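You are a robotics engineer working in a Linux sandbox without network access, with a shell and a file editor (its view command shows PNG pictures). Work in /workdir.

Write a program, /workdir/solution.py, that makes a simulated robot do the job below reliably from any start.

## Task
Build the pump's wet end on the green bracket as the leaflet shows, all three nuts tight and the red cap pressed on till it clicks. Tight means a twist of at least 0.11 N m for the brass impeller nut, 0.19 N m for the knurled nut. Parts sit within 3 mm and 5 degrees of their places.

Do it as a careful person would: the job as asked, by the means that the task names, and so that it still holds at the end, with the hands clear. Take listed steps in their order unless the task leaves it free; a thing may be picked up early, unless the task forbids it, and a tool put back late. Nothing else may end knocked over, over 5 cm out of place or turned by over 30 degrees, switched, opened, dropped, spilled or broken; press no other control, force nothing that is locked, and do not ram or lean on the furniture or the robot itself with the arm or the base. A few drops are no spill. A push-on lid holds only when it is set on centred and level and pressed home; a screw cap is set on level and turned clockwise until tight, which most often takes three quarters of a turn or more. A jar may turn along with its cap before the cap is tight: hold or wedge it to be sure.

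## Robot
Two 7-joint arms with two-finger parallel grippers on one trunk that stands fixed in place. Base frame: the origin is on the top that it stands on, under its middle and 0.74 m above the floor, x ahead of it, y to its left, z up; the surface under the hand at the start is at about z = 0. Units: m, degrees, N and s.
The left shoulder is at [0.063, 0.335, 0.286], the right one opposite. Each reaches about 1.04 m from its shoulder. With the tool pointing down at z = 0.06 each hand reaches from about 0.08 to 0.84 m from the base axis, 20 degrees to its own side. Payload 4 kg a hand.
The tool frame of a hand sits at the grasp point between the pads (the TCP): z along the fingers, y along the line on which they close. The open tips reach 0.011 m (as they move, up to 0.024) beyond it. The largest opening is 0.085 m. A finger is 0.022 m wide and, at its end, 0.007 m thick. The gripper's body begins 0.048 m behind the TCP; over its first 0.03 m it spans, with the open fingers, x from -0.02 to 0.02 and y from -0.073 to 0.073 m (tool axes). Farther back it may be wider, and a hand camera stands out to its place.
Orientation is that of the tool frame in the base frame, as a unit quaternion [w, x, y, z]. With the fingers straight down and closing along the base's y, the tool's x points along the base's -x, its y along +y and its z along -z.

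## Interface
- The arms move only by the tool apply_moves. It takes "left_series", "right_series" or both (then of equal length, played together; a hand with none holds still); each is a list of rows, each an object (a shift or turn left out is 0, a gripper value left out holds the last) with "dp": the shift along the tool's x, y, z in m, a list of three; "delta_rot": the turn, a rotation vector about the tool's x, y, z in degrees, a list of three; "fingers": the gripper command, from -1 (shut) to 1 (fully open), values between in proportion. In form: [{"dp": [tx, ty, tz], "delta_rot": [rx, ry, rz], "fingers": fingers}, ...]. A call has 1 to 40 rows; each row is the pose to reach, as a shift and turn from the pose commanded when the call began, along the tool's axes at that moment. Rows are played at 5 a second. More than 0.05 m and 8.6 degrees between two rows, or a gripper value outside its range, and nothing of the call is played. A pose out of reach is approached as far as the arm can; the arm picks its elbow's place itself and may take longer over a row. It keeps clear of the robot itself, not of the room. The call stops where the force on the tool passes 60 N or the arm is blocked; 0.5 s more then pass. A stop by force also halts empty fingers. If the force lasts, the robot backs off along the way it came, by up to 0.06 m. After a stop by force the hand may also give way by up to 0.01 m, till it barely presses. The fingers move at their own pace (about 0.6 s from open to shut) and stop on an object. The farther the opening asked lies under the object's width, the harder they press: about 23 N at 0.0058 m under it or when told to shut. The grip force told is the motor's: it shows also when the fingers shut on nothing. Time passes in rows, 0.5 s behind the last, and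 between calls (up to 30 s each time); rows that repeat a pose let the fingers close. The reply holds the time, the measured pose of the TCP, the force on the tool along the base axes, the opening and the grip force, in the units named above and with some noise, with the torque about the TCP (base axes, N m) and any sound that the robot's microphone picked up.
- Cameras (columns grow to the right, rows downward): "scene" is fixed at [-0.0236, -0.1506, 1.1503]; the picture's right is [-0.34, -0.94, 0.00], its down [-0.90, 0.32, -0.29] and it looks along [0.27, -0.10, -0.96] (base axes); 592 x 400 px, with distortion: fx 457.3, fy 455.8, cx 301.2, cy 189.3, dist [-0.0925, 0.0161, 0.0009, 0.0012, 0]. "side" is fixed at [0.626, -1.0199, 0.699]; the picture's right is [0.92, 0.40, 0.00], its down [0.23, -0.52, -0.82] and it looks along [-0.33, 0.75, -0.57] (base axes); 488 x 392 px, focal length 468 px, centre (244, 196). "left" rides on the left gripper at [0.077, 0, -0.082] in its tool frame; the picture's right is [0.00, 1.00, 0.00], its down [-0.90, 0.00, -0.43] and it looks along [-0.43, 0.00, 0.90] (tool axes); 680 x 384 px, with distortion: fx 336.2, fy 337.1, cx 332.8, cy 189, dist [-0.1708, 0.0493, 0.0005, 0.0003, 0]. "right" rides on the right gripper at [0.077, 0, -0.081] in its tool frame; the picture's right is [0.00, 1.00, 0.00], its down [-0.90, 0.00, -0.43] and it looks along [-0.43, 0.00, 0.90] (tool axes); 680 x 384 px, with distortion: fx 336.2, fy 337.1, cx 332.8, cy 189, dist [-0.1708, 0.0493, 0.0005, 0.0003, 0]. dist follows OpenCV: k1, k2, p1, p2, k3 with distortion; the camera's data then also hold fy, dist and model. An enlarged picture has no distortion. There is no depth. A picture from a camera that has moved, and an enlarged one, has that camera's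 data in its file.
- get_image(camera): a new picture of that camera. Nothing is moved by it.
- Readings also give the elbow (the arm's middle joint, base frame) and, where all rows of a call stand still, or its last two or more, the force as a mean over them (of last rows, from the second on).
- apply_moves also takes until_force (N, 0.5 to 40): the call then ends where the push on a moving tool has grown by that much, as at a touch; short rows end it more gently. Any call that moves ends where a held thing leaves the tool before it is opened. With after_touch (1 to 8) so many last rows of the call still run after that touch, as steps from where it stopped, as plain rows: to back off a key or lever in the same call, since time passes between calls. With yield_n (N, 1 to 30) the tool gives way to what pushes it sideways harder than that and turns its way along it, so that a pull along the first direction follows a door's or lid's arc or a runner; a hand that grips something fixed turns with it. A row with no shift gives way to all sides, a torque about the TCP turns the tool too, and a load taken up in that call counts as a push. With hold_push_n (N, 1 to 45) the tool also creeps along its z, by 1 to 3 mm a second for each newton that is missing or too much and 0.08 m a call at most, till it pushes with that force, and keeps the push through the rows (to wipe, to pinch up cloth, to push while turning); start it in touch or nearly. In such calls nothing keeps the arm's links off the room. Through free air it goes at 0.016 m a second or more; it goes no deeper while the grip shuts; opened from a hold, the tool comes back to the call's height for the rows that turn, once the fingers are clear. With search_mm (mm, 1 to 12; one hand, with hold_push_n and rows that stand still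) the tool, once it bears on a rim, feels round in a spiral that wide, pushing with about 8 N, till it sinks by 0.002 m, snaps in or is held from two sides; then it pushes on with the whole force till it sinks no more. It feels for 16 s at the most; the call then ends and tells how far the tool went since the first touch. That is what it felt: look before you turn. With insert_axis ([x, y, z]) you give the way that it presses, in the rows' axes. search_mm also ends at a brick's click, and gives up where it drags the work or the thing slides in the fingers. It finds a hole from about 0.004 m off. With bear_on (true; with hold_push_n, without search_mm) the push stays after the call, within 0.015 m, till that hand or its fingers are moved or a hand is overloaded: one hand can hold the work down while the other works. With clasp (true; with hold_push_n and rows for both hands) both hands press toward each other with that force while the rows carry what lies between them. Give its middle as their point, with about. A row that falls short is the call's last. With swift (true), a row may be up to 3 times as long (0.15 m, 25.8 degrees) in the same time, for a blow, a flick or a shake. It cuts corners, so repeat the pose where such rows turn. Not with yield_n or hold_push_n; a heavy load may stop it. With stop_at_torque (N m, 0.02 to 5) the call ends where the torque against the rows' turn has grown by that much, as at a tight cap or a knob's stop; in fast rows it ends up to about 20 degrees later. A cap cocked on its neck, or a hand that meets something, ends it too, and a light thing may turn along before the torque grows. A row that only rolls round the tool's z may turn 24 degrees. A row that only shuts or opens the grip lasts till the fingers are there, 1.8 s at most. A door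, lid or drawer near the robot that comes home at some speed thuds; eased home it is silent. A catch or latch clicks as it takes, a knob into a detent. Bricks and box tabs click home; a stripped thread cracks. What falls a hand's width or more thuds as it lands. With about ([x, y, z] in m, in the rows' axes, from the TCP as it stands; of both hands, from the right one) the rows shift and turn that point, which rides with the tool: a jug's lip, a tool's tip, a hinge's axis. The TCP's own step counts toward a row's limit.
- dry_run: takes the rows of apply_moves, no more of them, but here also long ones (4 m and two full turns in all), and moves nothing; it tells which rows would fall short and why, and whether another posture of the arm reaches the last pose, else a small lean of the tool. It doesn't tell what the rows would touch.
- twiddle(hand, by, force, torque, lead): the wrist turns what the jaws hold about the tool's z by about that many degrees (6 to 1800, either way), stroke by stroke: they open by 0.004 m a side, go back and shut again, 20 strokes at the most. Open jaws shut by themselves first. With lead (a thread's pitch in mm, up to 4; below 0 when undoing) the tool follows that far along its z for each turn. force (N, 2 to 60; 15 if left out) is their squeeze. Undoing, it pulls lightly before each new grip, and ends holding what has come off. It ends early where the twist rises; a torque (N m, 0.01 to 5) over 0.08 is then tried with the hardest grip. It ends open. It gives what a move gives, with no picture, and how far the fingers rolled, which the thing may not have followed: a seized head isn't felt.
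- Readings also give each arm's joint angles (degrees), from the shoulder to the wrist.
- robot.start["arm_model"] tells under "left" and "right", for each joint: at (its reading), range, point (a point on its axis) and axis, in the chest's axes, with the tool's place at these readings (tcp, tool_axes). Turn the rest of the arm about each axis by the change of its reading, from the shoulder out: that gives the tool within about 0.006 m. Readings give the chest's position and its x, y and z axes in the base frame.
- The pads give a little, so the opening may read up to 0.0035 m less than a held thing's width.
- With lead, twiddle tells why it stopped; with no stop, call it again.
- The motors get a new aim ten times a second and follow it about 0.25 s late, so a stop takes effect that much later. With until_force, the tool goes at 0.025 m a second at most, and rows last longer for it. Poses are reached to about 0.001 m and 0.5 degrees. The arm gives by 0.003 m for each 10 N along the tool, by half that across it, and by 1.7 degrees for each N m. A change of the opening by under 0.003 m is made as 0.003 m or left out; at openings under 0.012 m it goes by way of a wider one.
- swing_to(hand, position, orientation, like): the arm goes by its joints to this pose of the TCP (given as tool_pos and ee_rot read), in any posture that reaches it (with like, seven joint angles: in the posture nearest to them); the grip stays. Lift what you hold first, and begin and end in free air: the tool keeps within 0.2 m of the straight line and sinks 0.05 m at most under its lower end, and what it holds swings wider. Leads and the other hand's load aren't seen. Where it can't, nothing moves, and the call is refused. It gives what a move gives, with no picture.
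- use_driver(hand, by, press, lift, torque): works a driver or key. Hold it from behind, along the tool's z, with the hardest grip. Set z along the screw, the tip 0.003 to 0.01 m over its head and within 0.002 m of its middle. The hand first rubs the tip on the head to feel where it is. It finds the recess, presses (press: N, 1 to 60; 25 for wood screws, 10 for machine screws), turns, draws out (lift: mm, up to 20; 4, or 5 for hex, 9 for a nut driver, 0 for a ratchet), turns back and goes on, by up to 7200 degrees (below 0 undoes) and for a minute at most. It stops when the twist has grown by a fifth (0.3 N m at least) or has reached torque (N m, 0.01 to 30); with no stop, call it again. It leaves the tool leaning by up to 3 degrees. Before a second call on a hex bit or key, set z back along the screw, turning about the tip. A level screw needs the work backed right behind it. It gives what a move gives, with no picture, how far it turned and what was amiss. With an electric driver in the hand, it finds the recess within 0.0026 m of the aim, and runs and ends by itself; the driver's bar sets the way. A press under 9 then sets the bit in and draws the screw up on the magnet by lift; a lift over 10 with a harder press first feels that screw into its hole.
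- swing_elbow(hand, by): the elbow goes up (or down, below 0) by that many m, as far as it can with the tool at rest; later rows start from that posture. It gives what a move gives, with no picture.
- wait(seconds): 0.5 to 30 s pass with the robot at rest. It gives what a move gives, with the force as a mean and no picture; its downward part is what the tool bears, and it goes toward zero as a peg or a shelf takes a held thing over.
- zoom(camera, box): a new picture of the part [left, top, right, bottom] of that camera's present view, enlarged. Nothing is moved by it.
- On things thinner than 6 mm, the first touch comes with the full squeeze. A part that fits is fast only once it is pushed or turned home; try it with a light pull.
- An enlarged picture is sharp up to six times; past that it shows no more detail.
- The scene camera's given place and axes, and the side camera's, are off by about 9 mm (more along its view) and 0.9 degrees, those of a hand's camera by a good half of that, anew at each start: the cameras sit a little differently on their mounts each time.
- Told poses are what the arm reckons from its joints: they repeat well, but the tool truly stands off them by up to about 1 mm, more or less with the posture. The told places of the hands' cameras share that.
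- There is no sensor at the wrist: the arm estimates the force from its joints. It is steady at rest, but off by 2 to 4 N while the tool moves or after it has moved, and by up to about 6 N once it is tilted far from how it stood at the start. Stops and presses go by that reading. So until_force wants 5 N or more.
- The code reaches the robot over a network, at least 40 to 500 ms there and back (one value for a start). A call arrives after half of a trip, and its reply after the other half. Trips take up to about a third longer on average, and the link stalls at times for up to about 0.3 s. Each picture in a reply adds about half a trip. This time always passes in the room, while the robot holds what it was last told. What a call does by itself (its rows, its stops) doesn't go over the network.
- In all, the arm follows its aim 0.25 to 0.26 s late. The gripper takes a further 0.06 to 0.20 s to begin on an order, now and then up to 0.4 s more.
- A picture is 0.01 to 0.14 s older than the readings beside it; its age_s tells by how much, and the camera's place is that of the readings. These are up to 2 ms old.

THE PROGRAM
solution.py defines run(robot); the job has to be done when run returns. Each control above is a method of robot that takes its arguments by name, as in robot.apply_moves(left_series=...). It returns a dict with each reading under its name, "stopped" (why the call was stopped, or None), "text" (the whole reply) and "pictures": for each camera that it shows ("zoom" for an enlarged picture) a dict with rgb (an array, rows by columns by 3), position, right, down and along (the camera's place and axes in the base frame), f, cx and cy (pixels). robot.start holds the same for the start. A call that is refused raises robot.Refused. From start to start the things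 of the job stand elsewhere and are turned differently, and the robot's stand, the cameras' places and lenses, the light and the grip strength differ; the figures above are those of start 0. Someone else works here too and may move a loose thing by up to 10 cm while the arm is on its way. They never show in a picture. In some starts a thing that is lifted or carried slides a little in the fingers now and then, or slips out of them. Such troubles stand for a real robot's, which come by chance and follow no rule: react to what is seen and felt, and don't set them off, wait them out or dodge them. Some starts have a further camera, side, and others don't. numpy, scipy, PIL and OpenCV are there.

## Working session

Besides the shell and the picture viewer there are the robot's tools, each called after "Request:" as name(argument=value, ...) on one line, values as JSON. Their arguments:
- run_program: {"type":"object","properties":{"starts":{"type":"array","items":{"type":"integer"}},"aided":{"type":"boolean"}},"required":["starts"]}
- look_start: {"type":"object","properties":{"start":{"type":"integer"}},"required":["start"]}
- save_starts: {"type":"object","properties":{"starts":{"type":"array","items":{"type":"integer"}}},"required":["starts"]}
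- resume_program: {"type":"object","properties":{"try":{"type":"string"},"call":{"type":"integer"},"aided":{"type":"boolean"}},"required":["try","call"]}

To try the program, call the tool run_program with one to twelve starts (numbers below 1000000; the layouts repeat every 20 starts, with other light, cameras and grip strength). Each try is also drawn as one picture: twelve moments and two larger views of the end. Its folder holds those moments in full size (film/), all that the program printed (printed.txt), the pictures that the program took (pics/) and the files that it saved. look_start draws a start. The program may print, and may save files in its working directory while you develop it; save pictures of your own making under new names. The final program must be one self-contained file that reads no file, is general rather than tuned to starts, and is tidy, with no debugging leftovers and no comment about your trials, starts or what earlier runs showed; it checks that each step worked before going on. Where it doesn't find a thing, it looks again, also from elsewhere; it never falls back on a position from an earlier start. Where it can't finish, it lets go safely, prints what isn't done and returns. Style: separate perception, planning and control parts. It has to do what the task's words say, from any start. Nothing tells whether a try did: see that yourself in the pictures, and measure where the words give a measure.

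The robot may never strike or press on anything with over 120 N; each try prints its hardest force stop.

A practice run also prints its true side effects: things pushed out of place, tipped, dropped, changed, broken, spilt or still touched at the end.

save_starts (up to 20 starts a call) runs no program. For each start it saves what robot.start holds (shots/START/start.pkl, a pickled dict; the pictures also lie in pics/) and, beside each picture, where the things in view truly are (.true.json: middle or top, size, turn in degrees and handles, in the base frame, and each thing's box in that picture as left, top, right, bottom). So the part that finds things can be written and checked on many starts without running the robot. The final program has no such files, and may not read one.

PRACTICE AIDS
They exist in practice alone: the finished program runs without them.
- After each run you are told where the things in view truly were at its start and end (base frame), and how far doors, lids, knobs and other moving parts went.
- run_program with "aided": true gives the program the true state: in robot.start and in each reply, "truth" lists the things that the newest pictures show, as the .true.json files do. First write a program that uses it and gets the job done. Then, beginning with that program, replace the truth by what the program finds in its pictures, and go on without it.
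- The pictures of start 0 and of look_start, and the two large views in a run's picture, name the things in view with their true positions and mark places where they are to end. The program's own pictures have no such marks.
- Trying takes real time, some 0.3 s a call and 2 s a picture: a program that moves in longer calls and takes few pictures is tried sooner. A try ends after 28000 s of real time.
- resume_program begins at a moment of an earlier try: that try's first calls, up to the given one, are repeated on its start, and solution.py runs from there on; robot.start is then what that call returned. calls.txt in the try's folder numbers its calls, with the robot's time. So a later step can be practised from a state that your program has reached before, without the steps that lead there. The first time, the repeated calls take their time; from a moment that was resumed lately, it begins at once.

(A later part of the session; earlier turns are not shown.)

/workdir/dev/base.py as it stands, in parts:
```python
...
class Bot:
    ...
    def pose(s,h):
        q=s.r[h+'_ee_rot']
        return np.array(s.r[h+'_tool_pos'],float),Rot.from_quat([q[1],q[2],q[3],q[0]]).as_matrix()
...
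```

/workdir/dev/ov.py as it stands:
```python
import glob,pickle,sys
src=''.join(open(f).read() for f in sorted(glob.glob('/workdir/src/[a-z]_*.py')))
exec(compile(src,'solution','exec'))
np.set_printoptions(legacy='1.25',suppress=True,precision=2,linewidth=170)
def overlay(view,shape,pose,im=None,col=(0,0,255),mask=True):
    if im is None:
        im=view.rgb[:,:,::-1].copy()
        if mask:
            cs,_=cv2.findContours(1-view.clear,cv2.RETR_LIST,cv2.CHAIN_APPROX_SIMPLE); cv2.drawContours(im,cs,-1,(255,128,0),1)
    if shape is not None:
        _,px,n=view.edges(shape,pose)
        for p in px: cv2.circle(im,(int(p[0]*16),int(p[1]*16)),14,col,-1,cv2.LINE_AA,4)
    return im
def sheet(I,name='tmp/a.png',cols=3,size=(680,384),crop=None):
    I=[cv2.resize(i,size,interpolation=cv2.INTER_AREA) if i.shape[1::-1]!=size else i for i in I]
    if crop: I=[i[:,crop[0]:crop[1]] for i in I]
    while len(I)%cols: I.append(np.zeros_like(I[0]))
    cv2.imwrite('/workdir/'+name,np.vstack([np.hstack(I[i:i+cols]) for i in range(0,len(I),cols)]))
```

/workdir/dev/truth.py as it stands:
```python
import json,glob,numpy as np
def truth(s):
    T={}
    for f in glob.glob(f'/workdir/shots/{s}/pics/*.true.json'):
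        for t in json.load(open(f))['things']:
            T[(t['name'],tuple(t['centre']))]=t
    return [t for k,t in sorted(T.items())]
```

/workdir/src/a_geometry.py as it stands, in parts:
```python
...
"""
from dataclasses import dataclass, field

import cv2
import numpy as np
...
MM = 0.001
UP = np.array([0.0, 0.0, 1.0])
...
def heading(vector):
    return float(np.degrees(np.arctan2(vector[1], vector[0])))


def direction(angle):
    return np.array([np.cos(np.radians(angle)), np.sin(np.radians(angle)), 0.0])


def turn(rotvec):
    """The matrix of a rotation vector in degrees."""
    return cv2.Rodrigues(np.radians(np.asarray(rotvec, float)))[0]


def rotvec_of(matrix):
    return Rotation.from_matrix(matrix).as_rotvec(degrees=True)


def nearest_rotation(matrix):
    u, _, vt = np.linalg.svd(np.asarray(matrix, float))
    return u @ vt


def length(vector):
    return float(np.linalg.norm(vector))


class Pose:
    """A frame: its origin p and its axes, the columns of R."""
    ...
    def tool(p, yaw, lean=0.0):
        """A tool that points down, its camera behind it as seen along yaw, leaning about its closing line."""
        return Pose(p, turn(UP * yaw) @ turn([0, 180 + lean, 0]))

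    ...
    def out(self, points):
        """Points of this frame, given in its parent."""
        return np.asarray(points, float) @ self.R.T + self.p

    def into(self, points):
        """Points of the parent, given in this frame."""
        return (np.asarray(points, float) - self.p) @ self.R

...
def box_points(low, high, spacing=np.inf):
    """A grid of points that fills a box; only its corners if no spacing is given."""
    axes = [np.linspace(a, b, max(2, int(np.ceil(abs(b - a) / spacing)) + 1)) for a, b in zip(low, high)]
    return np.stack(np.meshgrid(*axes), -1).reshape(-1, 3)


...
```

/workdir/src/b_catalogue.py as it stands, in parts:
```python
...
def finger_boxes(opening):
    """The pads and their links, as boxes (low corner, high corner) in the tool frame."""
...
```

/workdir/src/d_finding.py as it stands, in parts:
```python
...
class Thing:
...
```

View /workdir/start0/pics/000_scene.png

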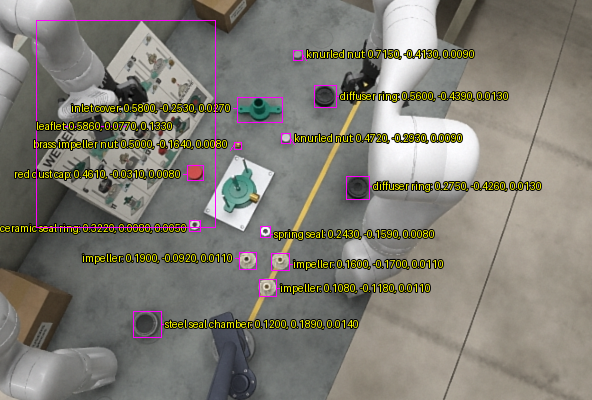

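```bash
cd /workdir; python -c "
import sys; sys.path.insert(0,'dev')
from truth import truth
for t in truth(14): print(t)
import pickle
d=pickle.load(open('shots/14/start.pkl','rb')); print(d.keys()); print(d['arm_model']); print(d['text'])
"; ls shots/14 shots/14/pics runs/006_start14 runs/005_start14; cat dev/p4.py; cat dev/t1.py
```

```text
{'name': 'brass impeller nut', 'centre': [0.383, 0.092, 0.008], 'size': [0.016, 0.018, 0.016], 'yaw': -8.0, 'tilt': 0, 'foot_top_z': [0.0, 0.017], 'box': [186, 117, 202, 130]}
{'name': 'ceramic seal ring', 'centre': [0.281, 0.182, 0.005], 'size': [0.026, 0.026, 0.009], 'yaw': -96.0, 'tilt': 0, 'foot_top_z': [0.0, 0.009], 'box': [237, 40, 258, 60]}
{'name': 'diffuser ring', 'centre': [0.131, -0.069, 0.013], 'size': [0.06, 0.06, 0.025], 'yaw': -117.0, 'tilt': 0, 'foot_top_z': [0.0, 0.025]}
{'name': 'diffuser ring', 'centre': [0.17, 0.039, 0.013], 'size': [0.06, 0.06, 0.025], 'yaw': -97.0, 'tilt': 0, 'foot_top_z': [0.0, 0.025], 'box': [117, -19, 160, -3]}
{'name': 'impeller', 'centre': [0.198, 0.231, 0.011], 'size': [0.044, 0.044, 0.022], 'yaw': -27.0, 'tilt': 0, 'foot_top_z': [0.0, 0.022], 'box': [263, -27, 298, 3]}
{'name': 'impeller', 'centre': [0.225, 0.403, 0.011], 'size': [0.044, 0.044, 0.022], 'yaw': -152.0, 'tilt': 0, 'foot_top_z': [0.0, 0.022], 'box': [394, -11, 428, 24]}
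{'name': 'impeller', 'centre': [0.401, 0.173, 0.011], 'size': [0.044, 0.044, 0.022], 'yaw': -70.0, 'tilt': 0, 'foot_top_z': [0.0, 0.022], 'box': [234, 119, 263, 149]}
{'name': 'inlet cover', 'centre': [0.353, -0.342, 0.027], 'size': [0.126, 0.06, 0.054], 'yaw': 105.0, 'tilt': 0, 'foot_top_z': [0.0, 0.054]}
{'name': 'knurled nut', 'centre': [0.275, -0.342, 0.009], 'size': [0.024, 0.025, 0.017], 'yaw': 159.0, 'tilt': 0, 'foot_top_z': [0.0, 0.017]}
{'name': 'knurled nut', 'centre': [0.324, -0.098, 0.009], 'size': [0.024, 0.025, 0.017], 'yaw': 112.0, 'tilt': 0, 'foot_top_z': [0.0, 0.017], 'box': [63, 81, 83, 100]}
{'name': 'leaflet', 'centre': [0.572, 0.058, 0.133], 'size': [0.42, 0.193, 0.265], 'yaw': -89.0, 'tilt': 0, 'foot_top_z': [0.0, 0.265], 'box': [-18, 179, 317, 397]}
{'name': 'red dust cap', 'centre': [0.272, -0.207, 0.008], 'size': [0.041, 0.041, 0.015], 'yaw': -152.0, 'tilt': 0, 'foot_top_z': [0.0, 0.015], 'box': [-17, 43, 20, 73]}
{'name': 'spring seal', 'centre': [0.079, 0.031, 0.008], 'size': [0.024, 0.024, 0.016], 'yaw': 43.0, 'tilt': 0, 'foot_top_z': [0.0, 0.017]}
{'name': 'steel seal chamber', 'centre': [0.022, 0.179, 0.014], 'size': [0.06, 0.06, 0.027], 'yaw': 23.0, 'tilt': 0, 'foot_top_z': [0.0, 0.027]}
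dict_keys(['stopped', 'text', 'time', 'left_tool_pos', 'left_ee_rot', 'left_force', 'left_ft_torque', 'left_grip_width', 'left_grip_force', 'left_joint angles', 'left_elbow', 'right_tool_pos', 'right_ee_rot', 'right_force', 'right_ft_torque', 'right_grip_width', 'right_grip_force', 'right_joint angles', 'right_elbow', 'chest position', 'chest axes', 'pictures', 'arm_model'])
{'left': {'at': [102.26, -25.87, 62.84, 94.05, 23.08, 97.79, 141.3], 'range': [[-175.0, 175.0], [-126.0, 126.0], [-175.0, 175.0], [2.0, 145.0], [-175.0, 175.0], [-117.0, 117.0], [-175.0, 175.0]], 'point': [[0.06, 0.33, -0.1283], [0.0653, 0.3289, 0.0], [0.091, 0.4172, 0.1893], [0.1066, 0.5025, 0.3811], [0.2639, 0.3692, 0.4117], [0.3457, 0.3034, 0.4261], [0.3456, 0.3034, 0.2586]], 'axis': [[0.0, 0.0, -1.0], [0.9772, -0.2124, 0.0], [0.0927, 0.4264, 0.8998], [0.6161, 0.6853, -0.3882], [0.7737, -0.619, 0.1351], [0.6247, 0.7808, 0.0003], [-0.0001, 0.0005, -1.0]], 'slides': [False, False, False, False, False, False, False], 'tcp': [0.3456, 0.3035, 0.1166], 'tool_axes': [[-1.0, -0.0007, 0.0001], [-0.0007, 1.0, 0.0005], [-0.0001, 0.0005, -1.0]]}, 'right': {'at': [39.23, 11.43, 0.4, 72.56, -0.13, 95.96, 141.11], 'range': [[-175.0, 175.0], [-126.0, 126.0], [-175.0, 175.0], [2.0, 145.0], [-175.0, 175.0], [-117.0, 117.0], [-175.0, 175.0]], 'point': [[0.06, -0.33, -0.1283], [0.0634, -0.3342, 0.0], [0.0997, -0.3127, 0.2062], [0.128, -0.2814, 0.4124], [0.2855, -0.1464, 0.4342], [0.3674, -0.0802, 0.4453], [0.3673, -0.0798, 0.2779]], 'axis': [[0.0, 0.0, 1.0], [-0.6325, 0.7746, 0.0], [-0.1535, -0.1254, -0.9802], [-0.6272, 0.7789, -0.0014], [-0.7745, -0.6238, -0.1046], [-0.6273, 0.7787, 0.0008], [-0.0001, -0.0012, 1.0]], 'slides': [False, False, False, False, False, False, False], 'tcp': [0.3673, -0.0797, 0.1358], 'tool_axes':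 [[-1.0, 0.0006, -0.0001], [0.0006, 1.0, 0.0012], [0.0001, 0.0012, -1.0]]}}
time: 0.0
left_tool_pos: [0.3456, 0.3034, 0.4024]
left_ee_rot: [0.0, 0.0, 1.0, 0.0]
left_force: [0.0, 0.0, 0.0]
left_ft_torque: [0.0, 0.0, 0.0]
left_grip_width: 0.0852
left_grip_force: 0.1
left_joint angles: [102.3, -25.9, 62.8, 94.1, 23.1, 97.8, 141.3]
left_elbow: [0.1069, 0.5032, 0.6669]
right_tool_pos: [0.3673, -0.0799, 0.4217]
right_ee_rot: [0.0, 0.0, 1.0, 0.001]
right_force: [0.0, 0.0, 0.0]
right_ft_torque: [0.0, 0.0, 0.0]
right_grip_width: 0.0852
right_grip_force: 0.1
right_joint angles: [39.2, 11.4, 0.4, 72.6, -0.1, 96.0, 141.1]
right_elbow: [0.1281, -0.2811, 0.6981]
chest position: [-0.0, -0.0, 0.2859]
chest axes: [[1.0, -0.0002, 0.0], [0.0002, 1.0, 0.0], [0.0, 0.0, 1.0]]
runs/005_start14:
calls.txt
film
film.png
log.pkl
pics
printed.txt
solution.py

runs/006_start14:
calls.txt
film
film.png
log.pkl
pics
printed.txt
solution.py

shots/14:
pics
start.pkl

shots/14/pics:
000_left.json
000_left.png
000_left.true.json
000_right.json
000_right.png
000_right.true.json
000_scene.json
000_scene.png
000_scene.true.json
000_side.json
000_side.png
000_side.true.json
def run(robot):
    b=Bot(robot); h='left'
    q=swing(b,'right',[0.3,-0.4,0.35],down(170))
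    q=swing(b,'left',[0.3,0.15,0.25],down(90))
    def dry(p,R):
        p0,R0=b.pose(h); rows=[]
        for pp in ([p[0],p[1],0.22],p):
            rows.append({'dp':(R0.T@(np.array(pp)-p0)).tolist(),'delta_rot':Rot.from_matrix(R0.T@R).as_rotvec(degrees=True).tolist(),'fingers':0.0})
        print(p,robot.dry_run(left_series=rows)['text'])
    for yaw,tilt in((180,0),(180,-10),(180,-20),(90,0)):
        print(yaw,tilt,end=' '); dry([0.0805,0.0304,0.03],down(yaw,tilt))
    dry([0.03,0.0,0.03],down(180)); dry([0.0,0.08,0.03],down(200))
    # finger tips
    for w in (0.012,0.026,0.042,0.06,0.085):
        b.move(h,[0.33,0.24,0.032],down(90),fingers=2*w/0.085-1,hold=5)
        b.pic(h,f'fing{w}')
        f0=b.r['left_force']
        b.move(h,[0.33,0.24,0.0],down(90),until_force=6,step=0.002); s=b.short(h); b.call('wait',seconds=1); print(w,f0,s[:110],b.short(h)[:110])
    # small moves
    b.move(h,[0.33,0.24,0.1],down(90),hold=3); print(b.short(h))
    for d in (0.0005,0.0003,-0.0003,0.0002,-0.001):
        b.call('apply_moves',left_series=[{'dp':[d,0,0]}]*2); print(d,b.short(h)[:70])
    b.call('wait',seconds=2); print(b.short(h)[:70])
    # palm
    b.move(h,[0.33,0.24,0.2],down(90))
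    for w in (0.026,0.06):
        b.move(h,[0.2709,0.05,0.2],down(90),fingers=2*w/0.085-1,hold=3)
        b.move(h,[0.2709,0.05,0.105],down(90),hold=3); b.pic(h,'palm')
        b.move(h,[0.2709,0.05,0.06],down(90),until_force=6,step=0.002); s=b.short(h); b.call('wait',seconds=1); print(w,s[:110],b.short(h)[:110])
    b.move(h,[0.2709,0.05,0.2],down(90))
    b.save()
exec(open('/workdir/dev/ov.py').read())
import time
L=pickle.load(open('runs/005_start14/log.pkl','rb'))
c=np.load('tmp/c14c.npy'); mount=Pose(c[:3],turn(np.degrees(c[3:6])))
def get(tag): return [View(x[3],told_camera(x[3])@mount) for x in L if x[0]==tag]
I=[]
for v in get('mid'):
    t=time.time(); p=refine([v],BRACKET.shape,Pose.upright([0.2709,0.05,0],-90),[2,2,2,1,1,1],(2,1.2,0.6,0.4))
    print(p.p*1e3,p.out([0,0,.136])*1e3,round(p.yaw,2),round(p.tilt,2),round(match_score([v],BRACKET.shape,p),2),round(time.time()-t,2))
    I.append(overlay(v,BRACKET.shape,p))
I=[I[0][:,120:560],I[7][:,120:560],I[10][:,120:560]]
parts={'ceramic':(CERAMIC,[0.281,0.182]),'impeller':(IMPELLER,[0.401,0.173]),'brass':(BRASS_NUT,[0.383,0.092]),'knurled':(KNURLED_NUT,[0.324,-0.098]),'diffuser':(DIFFUSER,[0.17,0.039]),'spring':(SPRING,[0.079,0.031]),'chamber':(CHAMBER,[0.022,0.179]),'cap':(CAP,[0.272,-0.207]),'cover':(COVER,[0.353,-0.342])}
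for n,(k,c0) in parts.items():
    for j,v in enumerate(get(n)):
        t=time.time(); p=best_of([v],k.shape,Pose([*c0,0]),shift_grid(.004,.0005),np.arange(0,k.period,5) if k.period else (0,))
        p=refine([v],k.shape,p,[2,2,0,0,0,5 if k.period else 0]); t=time.time()-t
        q=refine([v],k.shape,p,[2,2,3,3,3,5 if k.period else 0])
        print(n,p.p*1e3,round(p.yaw,1),round(match_score([v],k.shape,p),2),round(t,2),q.p*1e3,round(q.tilt,1))
        if j==0: I.append(overlay(v,k.shape,p)[:,120:560])
sheet(I,cols=4,size=(440,385))
```

View /workdir/runs/005_start14/film.png

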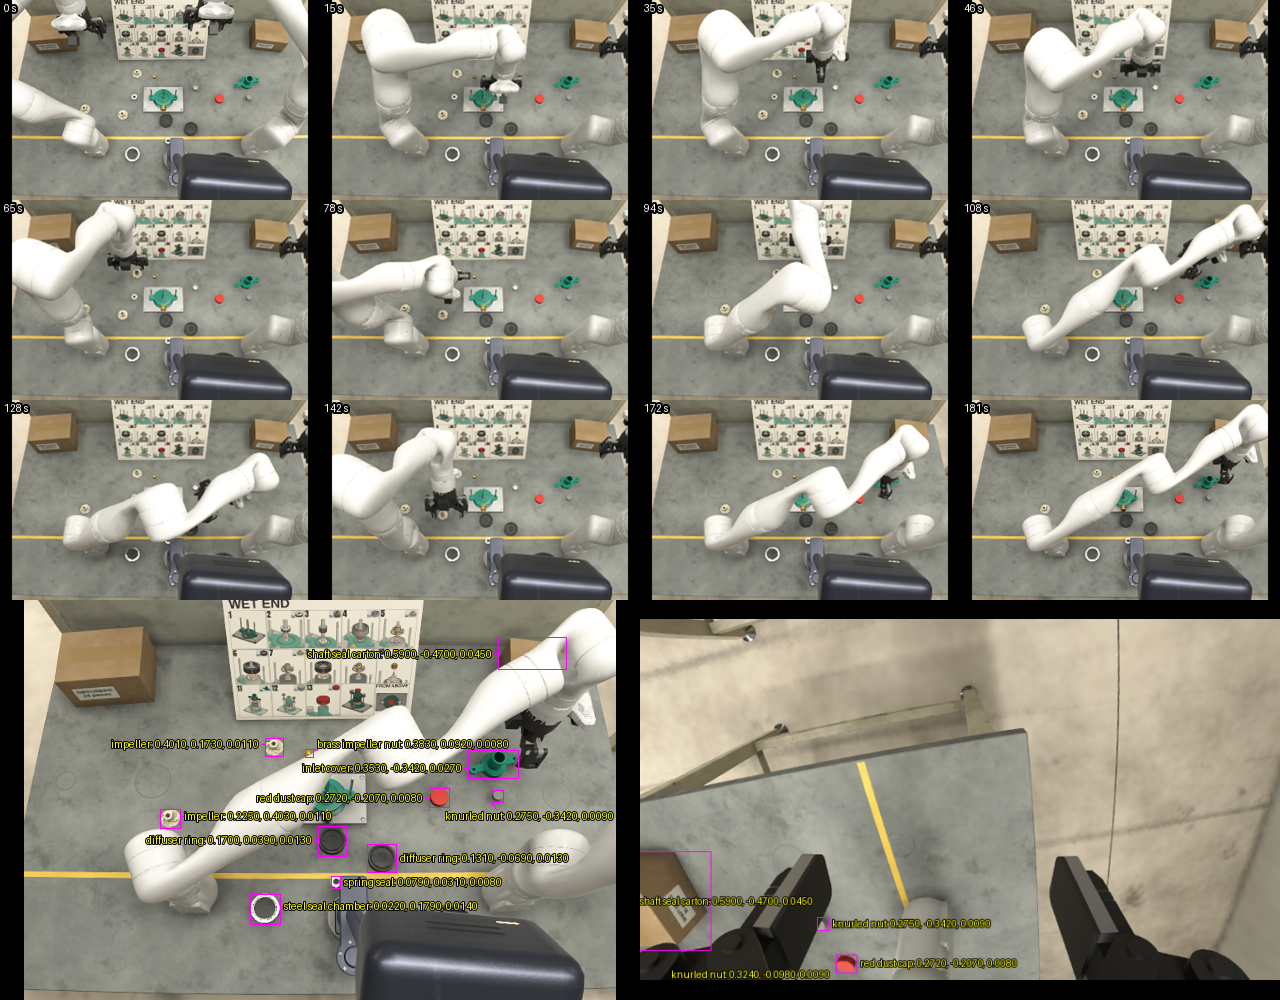

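```bash
cd /workdir; cat runs/005_start14/printed.txt | cut -c1-260 | head -50; cat dev/p3.py; cat runs/006_start14/printed.txt | cut -c1-300 | head -12
```

```text
ceramic t=66.4 None p=[0.3245, 0.1823, 0.1758] yaw=179.9 F=[-0.2, -0.1, 0.1] T=[-0.07, -0.14, -0.22] w=0.0852 gf=0.0 q=[73.6, 13.1, 53.1, 124.4, -13.7, 48.5, -12.0]
ceramic t=72.9 None p=[0.2815, 0.0702, 0.1406] yaw=90.3 F=[-1.1, 0.6, -0.1] T=[-0.19, -0.21, -0.36] w=0.0852 gf=0.0 q=[79.8, 34.1, 28.9, 103.1, -0.9, 66.4, 37.8]
impeller t=84.2 None p=[0.2906, 0.1724, 0.1477] yaw=0.1 F=[-1.5, 0.6, -0.9] T=[0.05, -0.35, -0.08] w=0.0852 gf=0.1 q=[-60.5, -18.6, -98.2, 144.9, -9.2, 13.3, 147.2]
impeller t=91.0 None p=[0.4009, 0.1294, 0.1815] yaw=89.8 F=[-0.7, 0.0, 0.5] T=[0.19, -0.13, -0.05] w=0.0852 gf=0.1 q=[-105.5, -38.1, -106.2, 105.4, -39.6, 68.0, 102.6]
brass t=96.8 None p=[0.3829, 0.0472, 0.1785] yaw=90.3 F=[0.3, -0.2, 0.6] T=[0.03, 0.15, 0.1] w=0.0852 gf=0.1 q=[-98.0, -42.1, -107.3, 99.8, -42.8, 71.1, 91.5]
brass t=101.6 None p=[0.3823, -0.02, 0.1444] yaw=89.9 F=[0.6, 0.4, -0.3] T=[-0.02, 0.14, -0.14] w=0.0852 gf=0.0 q=[-96.7, -62.9, -109.4, 71.2, -34.3, 91.1, 69.6]
knurled t=108.5 None p=[0.3331, -0.1764, 0.2139] yaw=89.9 F=[0.4, 0.8, -0.1] T=[-0.2, 0.16, 0.01] w=0.0852 gf=0.0 q=[-114.5, -64.4, -175.4, 20.6, 8.1, 117.3, 29.7]
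knurled t=114.8 None p=[0.3681, -0.0983, 0.1794] yaw=-179.9 F=[0.1, -0.1, -1.0] T=[-0.15, -0.01, -0.3] w=0.0852 gf=0.0 q=[-103.8, -42.1, -135.0, 79.2, -29.9, 71.1, -29.0]
diffuser t=119.9 None p=[0.243, 0.0396, 0.1736] yaw=-180.0 F=[-0.1, 1.6, 0.9] T=[-0.2, -0.18, -0.05] w=0.0852 gf=0.1 q=[-97.9, -25.0, -133.0, 110.6, -26.8, 63.3, -21.9]
diffuser t=126.5 None p=[0.1707, -0.0724, 0.1498] yaw=89.9 F=[0.0, 0.4, -0.2] T=[-0.08, 0.01, -0.05] w=0.0852 gf=0.0 q=[-87.3, -44.5, -149.6, 80.5, -10.7, 82.9, 28.1]
spring t=133.3 None p=[0.1516, 0.0306, 0.1687] yaw=179.9 F=[-0.4, 0.3, -0.2] T=[0.0, -0.04, -0.15] w=0.0852 gf=0.0 q=[-76.8, -22.6, -124.2, 118.2, -30.5, 59.7, -30.1]
spring t=138.5 None p=[0.1859, -0.0316, 0.1338] yaw=150.0 F=[-0.2, -1.6, 1.3] T=[0.03, -0.11, -0.31] w=0.0852 gf=0.1 q=[-100.0, -45.9, -140.1, 89.6, -33.4, 87.0, 0.0]
chamber t=144.1 None p=[0.1343, 0.179, 0.1502] yaw=179.7 F=[-0.4, 0.9, 1.1] T=[0.02, -0.04, -0.21] w=0.0852 gf=0.1 q=[-100.9, -19.7, -121.7, 134.6, -27.3, 63.0, 0.3]
chamber t=150.6 None p=[0.1034, 0.208, 0.1681] yaw=-159.9 F=[-0.6, -0.3, 1.4] T=[0.16, -0.21, -0.12] w=0.0852 gf=0.1 q=[-79.3, 11.5, -121.8, 145.0, -4.9, 48.1, -60.3]
cap t=159.6 None p=[0.3837, -0.2079, 0.1458] yaw=180.0 F=[-0.3, 0.0, -0.4] T=[0.08, -0.06, -0.27] w=0.0852 gf=0.1 q=[-128.8, -68.9, -161.1, 23.6, -35.3, 106.9, -46.1]
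cap t=166.4 None p=[0.2718, -0.2508, 0.1783] yaw=90.2 F=[-0.1, -0.6, -0.5] T=[0.08, -0.08, -0.2] w=0.0852 gf=0.1 q=[-99.0, -51.1, -146.8, 55.5, -25.7, 79.6, 36.2]
cover t=176.2 None p=[0.3131, -0.3182, 0.2179] yaw=90.2 F=[-0.7, -0.2, -0.6] T=[0.02, -0.06, -0.2] w=0.0852 gf=0.1 q=[-113.0, -69.9, -153.1, 1.1, -26.6, 108.8, 23.3]
cover t=180.5 None p=[0.3129, -0.3184, 0.219] yaw=90.6 F=[-1.3, 0.1, -0.5] T=[0.07, -0.3, -0.05] w=0.0852 gf=0.0 q=[-112.9, -69.7, -153.0, 1.6, -26.6, 108.6, 23.0]
def run(robot):
    b=Bot(robot)
    q=swing(b,'right',[0.3,-0.4,0.35],down(170))
    C=np.array([0.27,0.05,0.07])
    q=swing(b,'left',[0.3,0.15,0.33],down(60))
    h='left'
    for yaw,tilt,dist,ox,oy in [(0,0,.25,0,.06),(0,0,.25,0,-.06),(0,0,.36,0,0),(0,-25,.26,0,0),(45,0,.25,0,0),(90,0,.25,0.05,0),(90,0,.25,-0.03,0.05),(135,-25,.26,0,0),(180,0,.25,0,0.06),(180,0,.25,0,-0.06),(180,15,.26,0,0),(225,0,.25,0,0),(270,0,.25,0.04,0),(270,0,.35,0,0)]:
        R=down(yaw,tilt); al=R@np.array([-.431,0,.902])
        p=C-al*dist-R@np.array([0.077+ox,oy,-0.082])
        b.move(h,p,R,hold=4)
        b.zoom_at(h,C,0.085,'mid')
        b.zoom_at(h,[C[0],C[1],0.125],0.02,'tip')
        if yaw in(45,135,225):
            b.zoom_at(h,[C[0],C[1]+0.056,0.125],0.02,'stud')
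            b.zoom_at(h,[C[0],C[1],0.03],0.04,'seat')
    parts={'ceramic':[0.281,0.182,0.005],'impeller':[0.401,0.173,0.011],'brass':[0.383,0.092,0.008],'knurled':[0.324,-0.098,0.009],'diffuser':[0.17,0.039,0.013],'spring':[0.079,0.031,0.008],'chamber':[0.022,0.179,0.014],'cap':[0.272,-0.207,0.008],'cover':[0.353,-0.342,0.027]}
    half={'ceramic':.018,'impeller':.028,'brass':.018,'knurled':.018,'diffuser':.037,'spring':.018,'chamber':.037,'cap':.028,'cover':.06}
    for name,views in [('ceramic',[(180,0),(90,-25)]),('impeller',[(0,-25),(90,0)]),('brass',[(90,0),(90,-25)]),('knurled',[(90,-25),(180,0)]),('diffuser',[(180,-10),(90,-25)]),('spring',[(180,-10),(150,-30)]),('chamber',[(180,-25),(200,-15)]),('cap',[(180,-25),(90,0)]),('cover',[(90,0),(120,-25)])]:
        for yaw,tilt in views:
            R=down(yaw,tilt); al=R@np.array([-.431,0,.902]); P=np.array(parts[name])
            p=P-al*0.28-R@np.array([0.077,0,-0.082])
            if name=='cover' and yaw==90: swing(b,'right',[-0.05,-0.7,0.35],down(80))
            p0,R0=b.pose(h); b.move(h,[p0[0],p0[1],0.22]); b.move(h,[p[0],p[1],0.22],R); b.move(h,p,R,hold=4); print(name,b.short(h))
            b.zoom_at(h,P,half[name],name)
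    b.save()
180 0 [0.0805, 0.0304, 0.03] every row is in reach
180 -10 [0.0805, 0.0304, 0.03] every row is in reach
180 -20 [0.0805, 0.0304, 0.03] every row is in reach
90 0 [0.0805, 0.0304, 0.03] left hand would fall short: row 2 (row 2: the arm would meet the robot's body; short by 0.042 m and 0.0 degrees; no clear posture reaches the last pose from here)
[0.03, 0.0, 0.03] left hand would fall short: row 2 (row 2: the arm would meet the robot's body; short by 0.16 m and 0.0 degrees; no clear posture reaches the last pose from here)
[0.0, 0.08, 0.03] left hand would fall short: row 2 (row 2: the arm would meet the robot's body; short by 0.076 m and 0.0 degrees; no clear posture reaches the last pose from here)
0.012 [-0.5, -0.7, 0.9] t=20.1 stopped in row 7 (left hand): the force on the tool changed by as much as was asked; the commanded pose t=21.9 None p=[0.3304, 0.2406, 0.0242] yaw=89.8 F=[-0.2, -0.9, 0.2] T=[0.01, 0.08, -0.22] w=0.012 gf=0.0 q=[18
0.026 [0.1, 0.2, -1.0] t=26.3 stopped in row 6 (left hand): the force on the tool changed by as much as was asked; the commanded pose t=28.1 None p=[0.3301, 0.2399, 0.0237] yaw=90.3 F=[-0.3, 0.8, 0.5] T=[-0.14, 0.01, -0.21] w=0.0261 gf=0.1 q=[1
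0.042 [-0.8, -0.5, -0.9] t=32.8 stopped in row 8 (left hand): the force on the tool changed by as much as was asked; the commanded pose t=34.5 None p=[0.3302, 0.24, 0.0222] yaw=89.8 F=[-1.1, 1.5, 0.7] T=[-0.17, -0.04, 0.06] w=0.042 gf=0.0 q=[18.2
0.06 [-0.3, -0.3, -1.0] t=39.4 stopped in row 9 (left hand): the force on the tool changed by as much as was asked; the commanded pose t=41.1 None p=[0.33, 0.2401, 0.0189] yaw=89.8 F=[0.2, -0.1, 0.7] T=[0.02, 0.09, -0.06] w=0.06 gf=0.0 q=[18.4, 
0.085 [0.2, 0.3, -2.1] t=47.0 stopped in row 14 (left hand): the force on the tool changed by as much as was asked; the commanded pos t=48.7 None p=[0.3303, 0.2401, 0.0112] yaw=90.3 F=[-0.4, -0.1, 0.1] T=[0.22, -0.06, -0.07] w=0.0852 gf=0.0 q=[
t=50.5 None p=[0.3296, 0.2399, 0.0995] yaw=89.8 F=[-0.3, 0.3, -1.0] T=[-0.1, -0.19, 0.0] w=0.0852 gf=0.0 q=[17.3, 18.5, -0.9, 132.8, 0.4, 28.8, 71.6]
```

```bash
cd /workdir; cat > src/e_planning.py <<'EOF'
# ======================================================================================
# Planning: reach, clearance, routes, grasps and lookouts
# ======================================================================================

class Arm:
    """An arm's reach, reckoned with its elbow straight up."""

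    def __init__(self, start, side):
        model = start["arm_model"][side]
        chest = Pose(start["chest position"], nearest_rotation(np.transpose(start["chest axes"])))
        joints = chest.out(model["point"])
        self.shoulder = np.r_[joints[0, :2], joints[1, 2]]
        self.upper, self.fore = length(joints[3] - joints[1]), length(joints[5] - joints[3])
        self.wrist_to_tcp = length(chest.out(model["tcp"]) - joints[5])
        self.sense, self.limits = np.sign(model["axis"][0][2]), np.array(model["range"])

    def posture(self, tool):
        """The seven joint angles for a pose of the tool, or None if it is too far away."""
        down = tool.R[:, 2]
        span = tool.p - down * self.wrist_to_tcp - self.shoulder
        a, b, d = self.upper, self.fore, length(span)
        if not abs(a - b) < d < a + b:
            return None
        azimuth = heading(span)
        elbow = 180 - np.degrees(np.arccos((a * a + b * b - d * d) / (2 * a * b)))
        shoulder = np.degrees(np.arccos(span[2] / d) - np.arccos((a * a + d * d - b * b) / (2 * a * d)))
        hinge = direction(azimuth + 90)
        forearm = turn(hinge * (shoulder + elbow)) @ UP
        twist = np.degrees(np.arctan2(down @ hinge, down @ np.cross(hinge, forearm)))
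        wrist_hinge = turn(forearm * twist) @ hinge
        roll = np.degrees(np.arctan2(wrist_hinge @ tool.R[:, 0], -wrist_hinge @ tool.R[:, 1]))
        bend = np.degrees(np.arccos(np.clip(forearm @ down, -1, 1)))
        return np.array([self.sense * azimuth, shoulder, 0, elbow, -self.sense * twist, bend, -self.sense * roll])

    def slack(self, tool):
        """By how many degrees the tightest joint stays inside a comfortable range; below 0 the pose is out of reach."""
        angles = self.posture(tool)
        if angles is None:
            return -90.0
        low, high = self.limits[:, 0] + [5, 5, 0, 20, 85, 125, 15], self.limits[:, 1] - [5, 5, 0, 3, 85, 5, 15]
        return float(np.minimum(angles - low, high - angles).min())

    def polar(self, tool):
        """A pose as radius and azimuth from the shoulder, height, yaw from that azimuth (0 to 360), and lean."""
        span = tool.p - self.shoulder
        lean = np.degrees(np.arcsin(-tool.R[:, 2] @ direction(tool.yaw)))
        return np.array([length(span[:2]), heading(span), tool.p[2], (tool.yaw - heading(span)) % 360, lean])

    def from_polar(self, radius, azimuth, height, yaw, lean):
        return Pose.tool(self.shoulder * [1, 1, 0] + direction(azimuth) * radius + UP * height, azimuth + yaw, lean)


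@lru_cache(maxsize=None)
def hand_points(opening_mm):
    """Points that fill the fingers, the gripper's body, the camera and the wrist, in the tool frame."""
    boxes = finger_boxes(opening_mm * MM)
    return np.vstack([box_points(*box, 6 * MM) for box in boxes[:2]] + [box_points(*box, 14 * MM) for box in boxes[2:]]
                     + [box_points(*box, 25 * MM) for box in HAND_BOXES])


class Room:
    """What stands on the bench."""

    def __init__(self, arms):
        self.bracket, self.leaflet = None, None
        self.cartons = np.zeros((0, 2))
        self.loose = []
        self.built = []
        self.body = [(0, 0, 0.05, 1.2), (0, 0, 0.062, 0.11)] + [(*arm.shoulder[:2], 0.075, 0.36) for arm in arms]

    def pillars(self, without=None):
        """The obstacles that count as upright cylinders, as rows of x, y, radius and top."""
        rows = list(self.body) + [(*cell, 0.03, CARTON_HEIGHT) for cell in self.cartons]
        standing = [Thing(BRACKET, self.bracket)] if self.bracket else []
        for thing in standing + self.built + self.loose:
            if thing is not without:
                rows += [(*thing.pose.out([x, y, 0])[:2], r, thing.pose.p[2] + top) for x, y, r, top in thing.kind.pillars]
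        return np.array(rows)

    def clearance(self, points, without=None):
        """The least distance from these points to anything on the bench."""
        x, y, radius, top = self.pillars(without).T
        middle = points.mean(0)
        near = np.hypot(x - middle[0], y - middle[1]) - radius < 0.35
        beside = np.hypot(points[:, :1] - x[near], points[:, 1:2] - y[near]) - radius[near]
        gaps = [np.maximum(beside, points[:, 2:] - top[near]).min(initial=0.15)]
        if self.bracket:
            gaps.append((np.abs(self.bracket.into(points)) - PLATE_SIZE * [0.5, 0.5, 1]).max(1).min())
        if self.leaflet:
            x, y, z = self.leaflet.into(points).T
            width, depth, height = LEAFLET_SIZE
            over_face = (z * depth - (y + depth / 2) * height) / np.hypot(depth, height)
            gaps.append(np.max([np.abs(x) - width / 2, -y - depth / 2, over_face], axis=0).min() - 5 * MM)
            gaps.append(np.maximum(depth / 2 - y, z - WALL_HEIGHT).min())
        return float(min(gaps))


def straight(start, goal, step=0.04, angle=7.0):
    """Poses along the straight way from start to goal, no farther apart than a step and an angle."""
    rotation = rotvec_of(start.R.T @ goal.R)
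    count = int(max(length(goal.p - start.p) / step, length(rotation) / angle)) + 1
    return [Pose(start.p + (goal.p - start.p) * i / count, start.R @ turn(rotation * i / count)) for i in range(1, count + 1)]


def sweep(arm, corners):
    """Poses through corners given in the arm's polar terms."""
    poses = []
    for a, b in zip(corners, corners[1:]):
        dr, azimuth, dz, yaw, lean = b - a
        way = length([dr, np.radians(azimuth) * max(a[0], b[0]), dz])
        count = int(max(way / 0.04, np.hypot(azimuth + yaw, lean) / 7, abs(azimuth) / 7, abs(yaw) / 9)) + 1
        poses += [arm.from_polar(*(a + (b - a) * i / count)) for i in range(1, count + 1)]
    return poses


def plan_route(arm, room, start, goal, body):
    """The lowest way from start to goal on which the body (points in the tool frame) keeps clear, or None."""
    gap = lambda pose: room.clearance(pose.out(body))
    least_gap = min(0.025, gap(start) - 2 * MM, gap(goal) - 2 * MM)
    least_slack = min(0, arm.slack(start), arm.slack(goal)) - 1
    first, last = arm.polar(start), arm.polar(goal)
    ways = [[first, last]]
    for height in (0.12, 0.17, 0.22, 0.28, 0.36, 0.48):
        for inner, outer in ((0.3, 0.62), (0.42, 0.5), (0.27, 0.3), (0.55, 0.6)):
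            over = [np.r_[np.clip(end[0], inner, outer), end[1], max(height, end[2]), end[3:]] for end in (first, last)]
            middle = (over[0] + over[1]) / 2
            ways.append([first, *over, last])
            ways.append([first, over[0], np.r_[middle[:3], over[0][3:]], np.r_[middle[:3], over[1][3:]], over[1], last])
    for corners in ways:
        poses = sweep(arm, corners)[:-1] + [goal]
        if all(arm.slack(pose) >= least_slack for pose in poses) and all(gap(pose) >= least_gap for pose in poses):
            return poses
    return None
EOF
python - <<'EOF'
import re
p='/workdir/src/a_geometry.py'; s=open(p).read()
s=s.replace("from dataclasses import dataclass, field\n","from dataclasses import dataclass\nfrom functools import lru_cache\n")
open(p,'w').write(s)
EOF
python - <<'EOF'
import cv2,numpy as np,glob
I=[cv2.imread(f) for f in sorted(glob.glob('/workdir/shots/*/pics/000_side.png'))]
print(len(I),sorted(glob.glob('/workdir/shots/*/pics/000_side.png')))
I=[cv2.resize(i,(440,354)) for i in I][:12]
while len(I)%4: I.append(I[0]*0)
cv2.imwrite('/workdir/tmp/a.png',np.vstack([np.hstack(I[i:i+4]) for i in range(0,len(I),4)]))
EOF
```

```text
20 ['/workdir/shots/0/pics/000_side.png', '/workdir/shots/1/pics/000_side.png', '/workdir/shots/10/pics/000_side.png', '/workdir/shots/11/pics/000_side.png', '/workdir/shots/12/pics/000_side.png', '/workdir/shots/13/pics/000_side.png', '/workdir/shots/14/pics/000_side.png', '/workdir/shots/15/pics/000_side.png', '/workdir/shots/16/pics/000_side.png', '/workdir/shots/17/pics/000_side.png', '/workdir/shots/18/pics/000_side.png', '/workdir/shots/19/pics/000_side.png', '/workdir/shots/2/pics/000_side.png', '/workdir/shots/3/pics/000_side.png', '/workdir/shots/4/pics/000_side.png', '/workdir/shots/5/pics/000_side.png',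 '/workdir/shots/6/pics/000_side.png', '/workdir/shots/7/pics/000_side.png', '/workdir/shots/8/pics/000_side.png', '/workdir/shots/9/pics/000_side.png']
```

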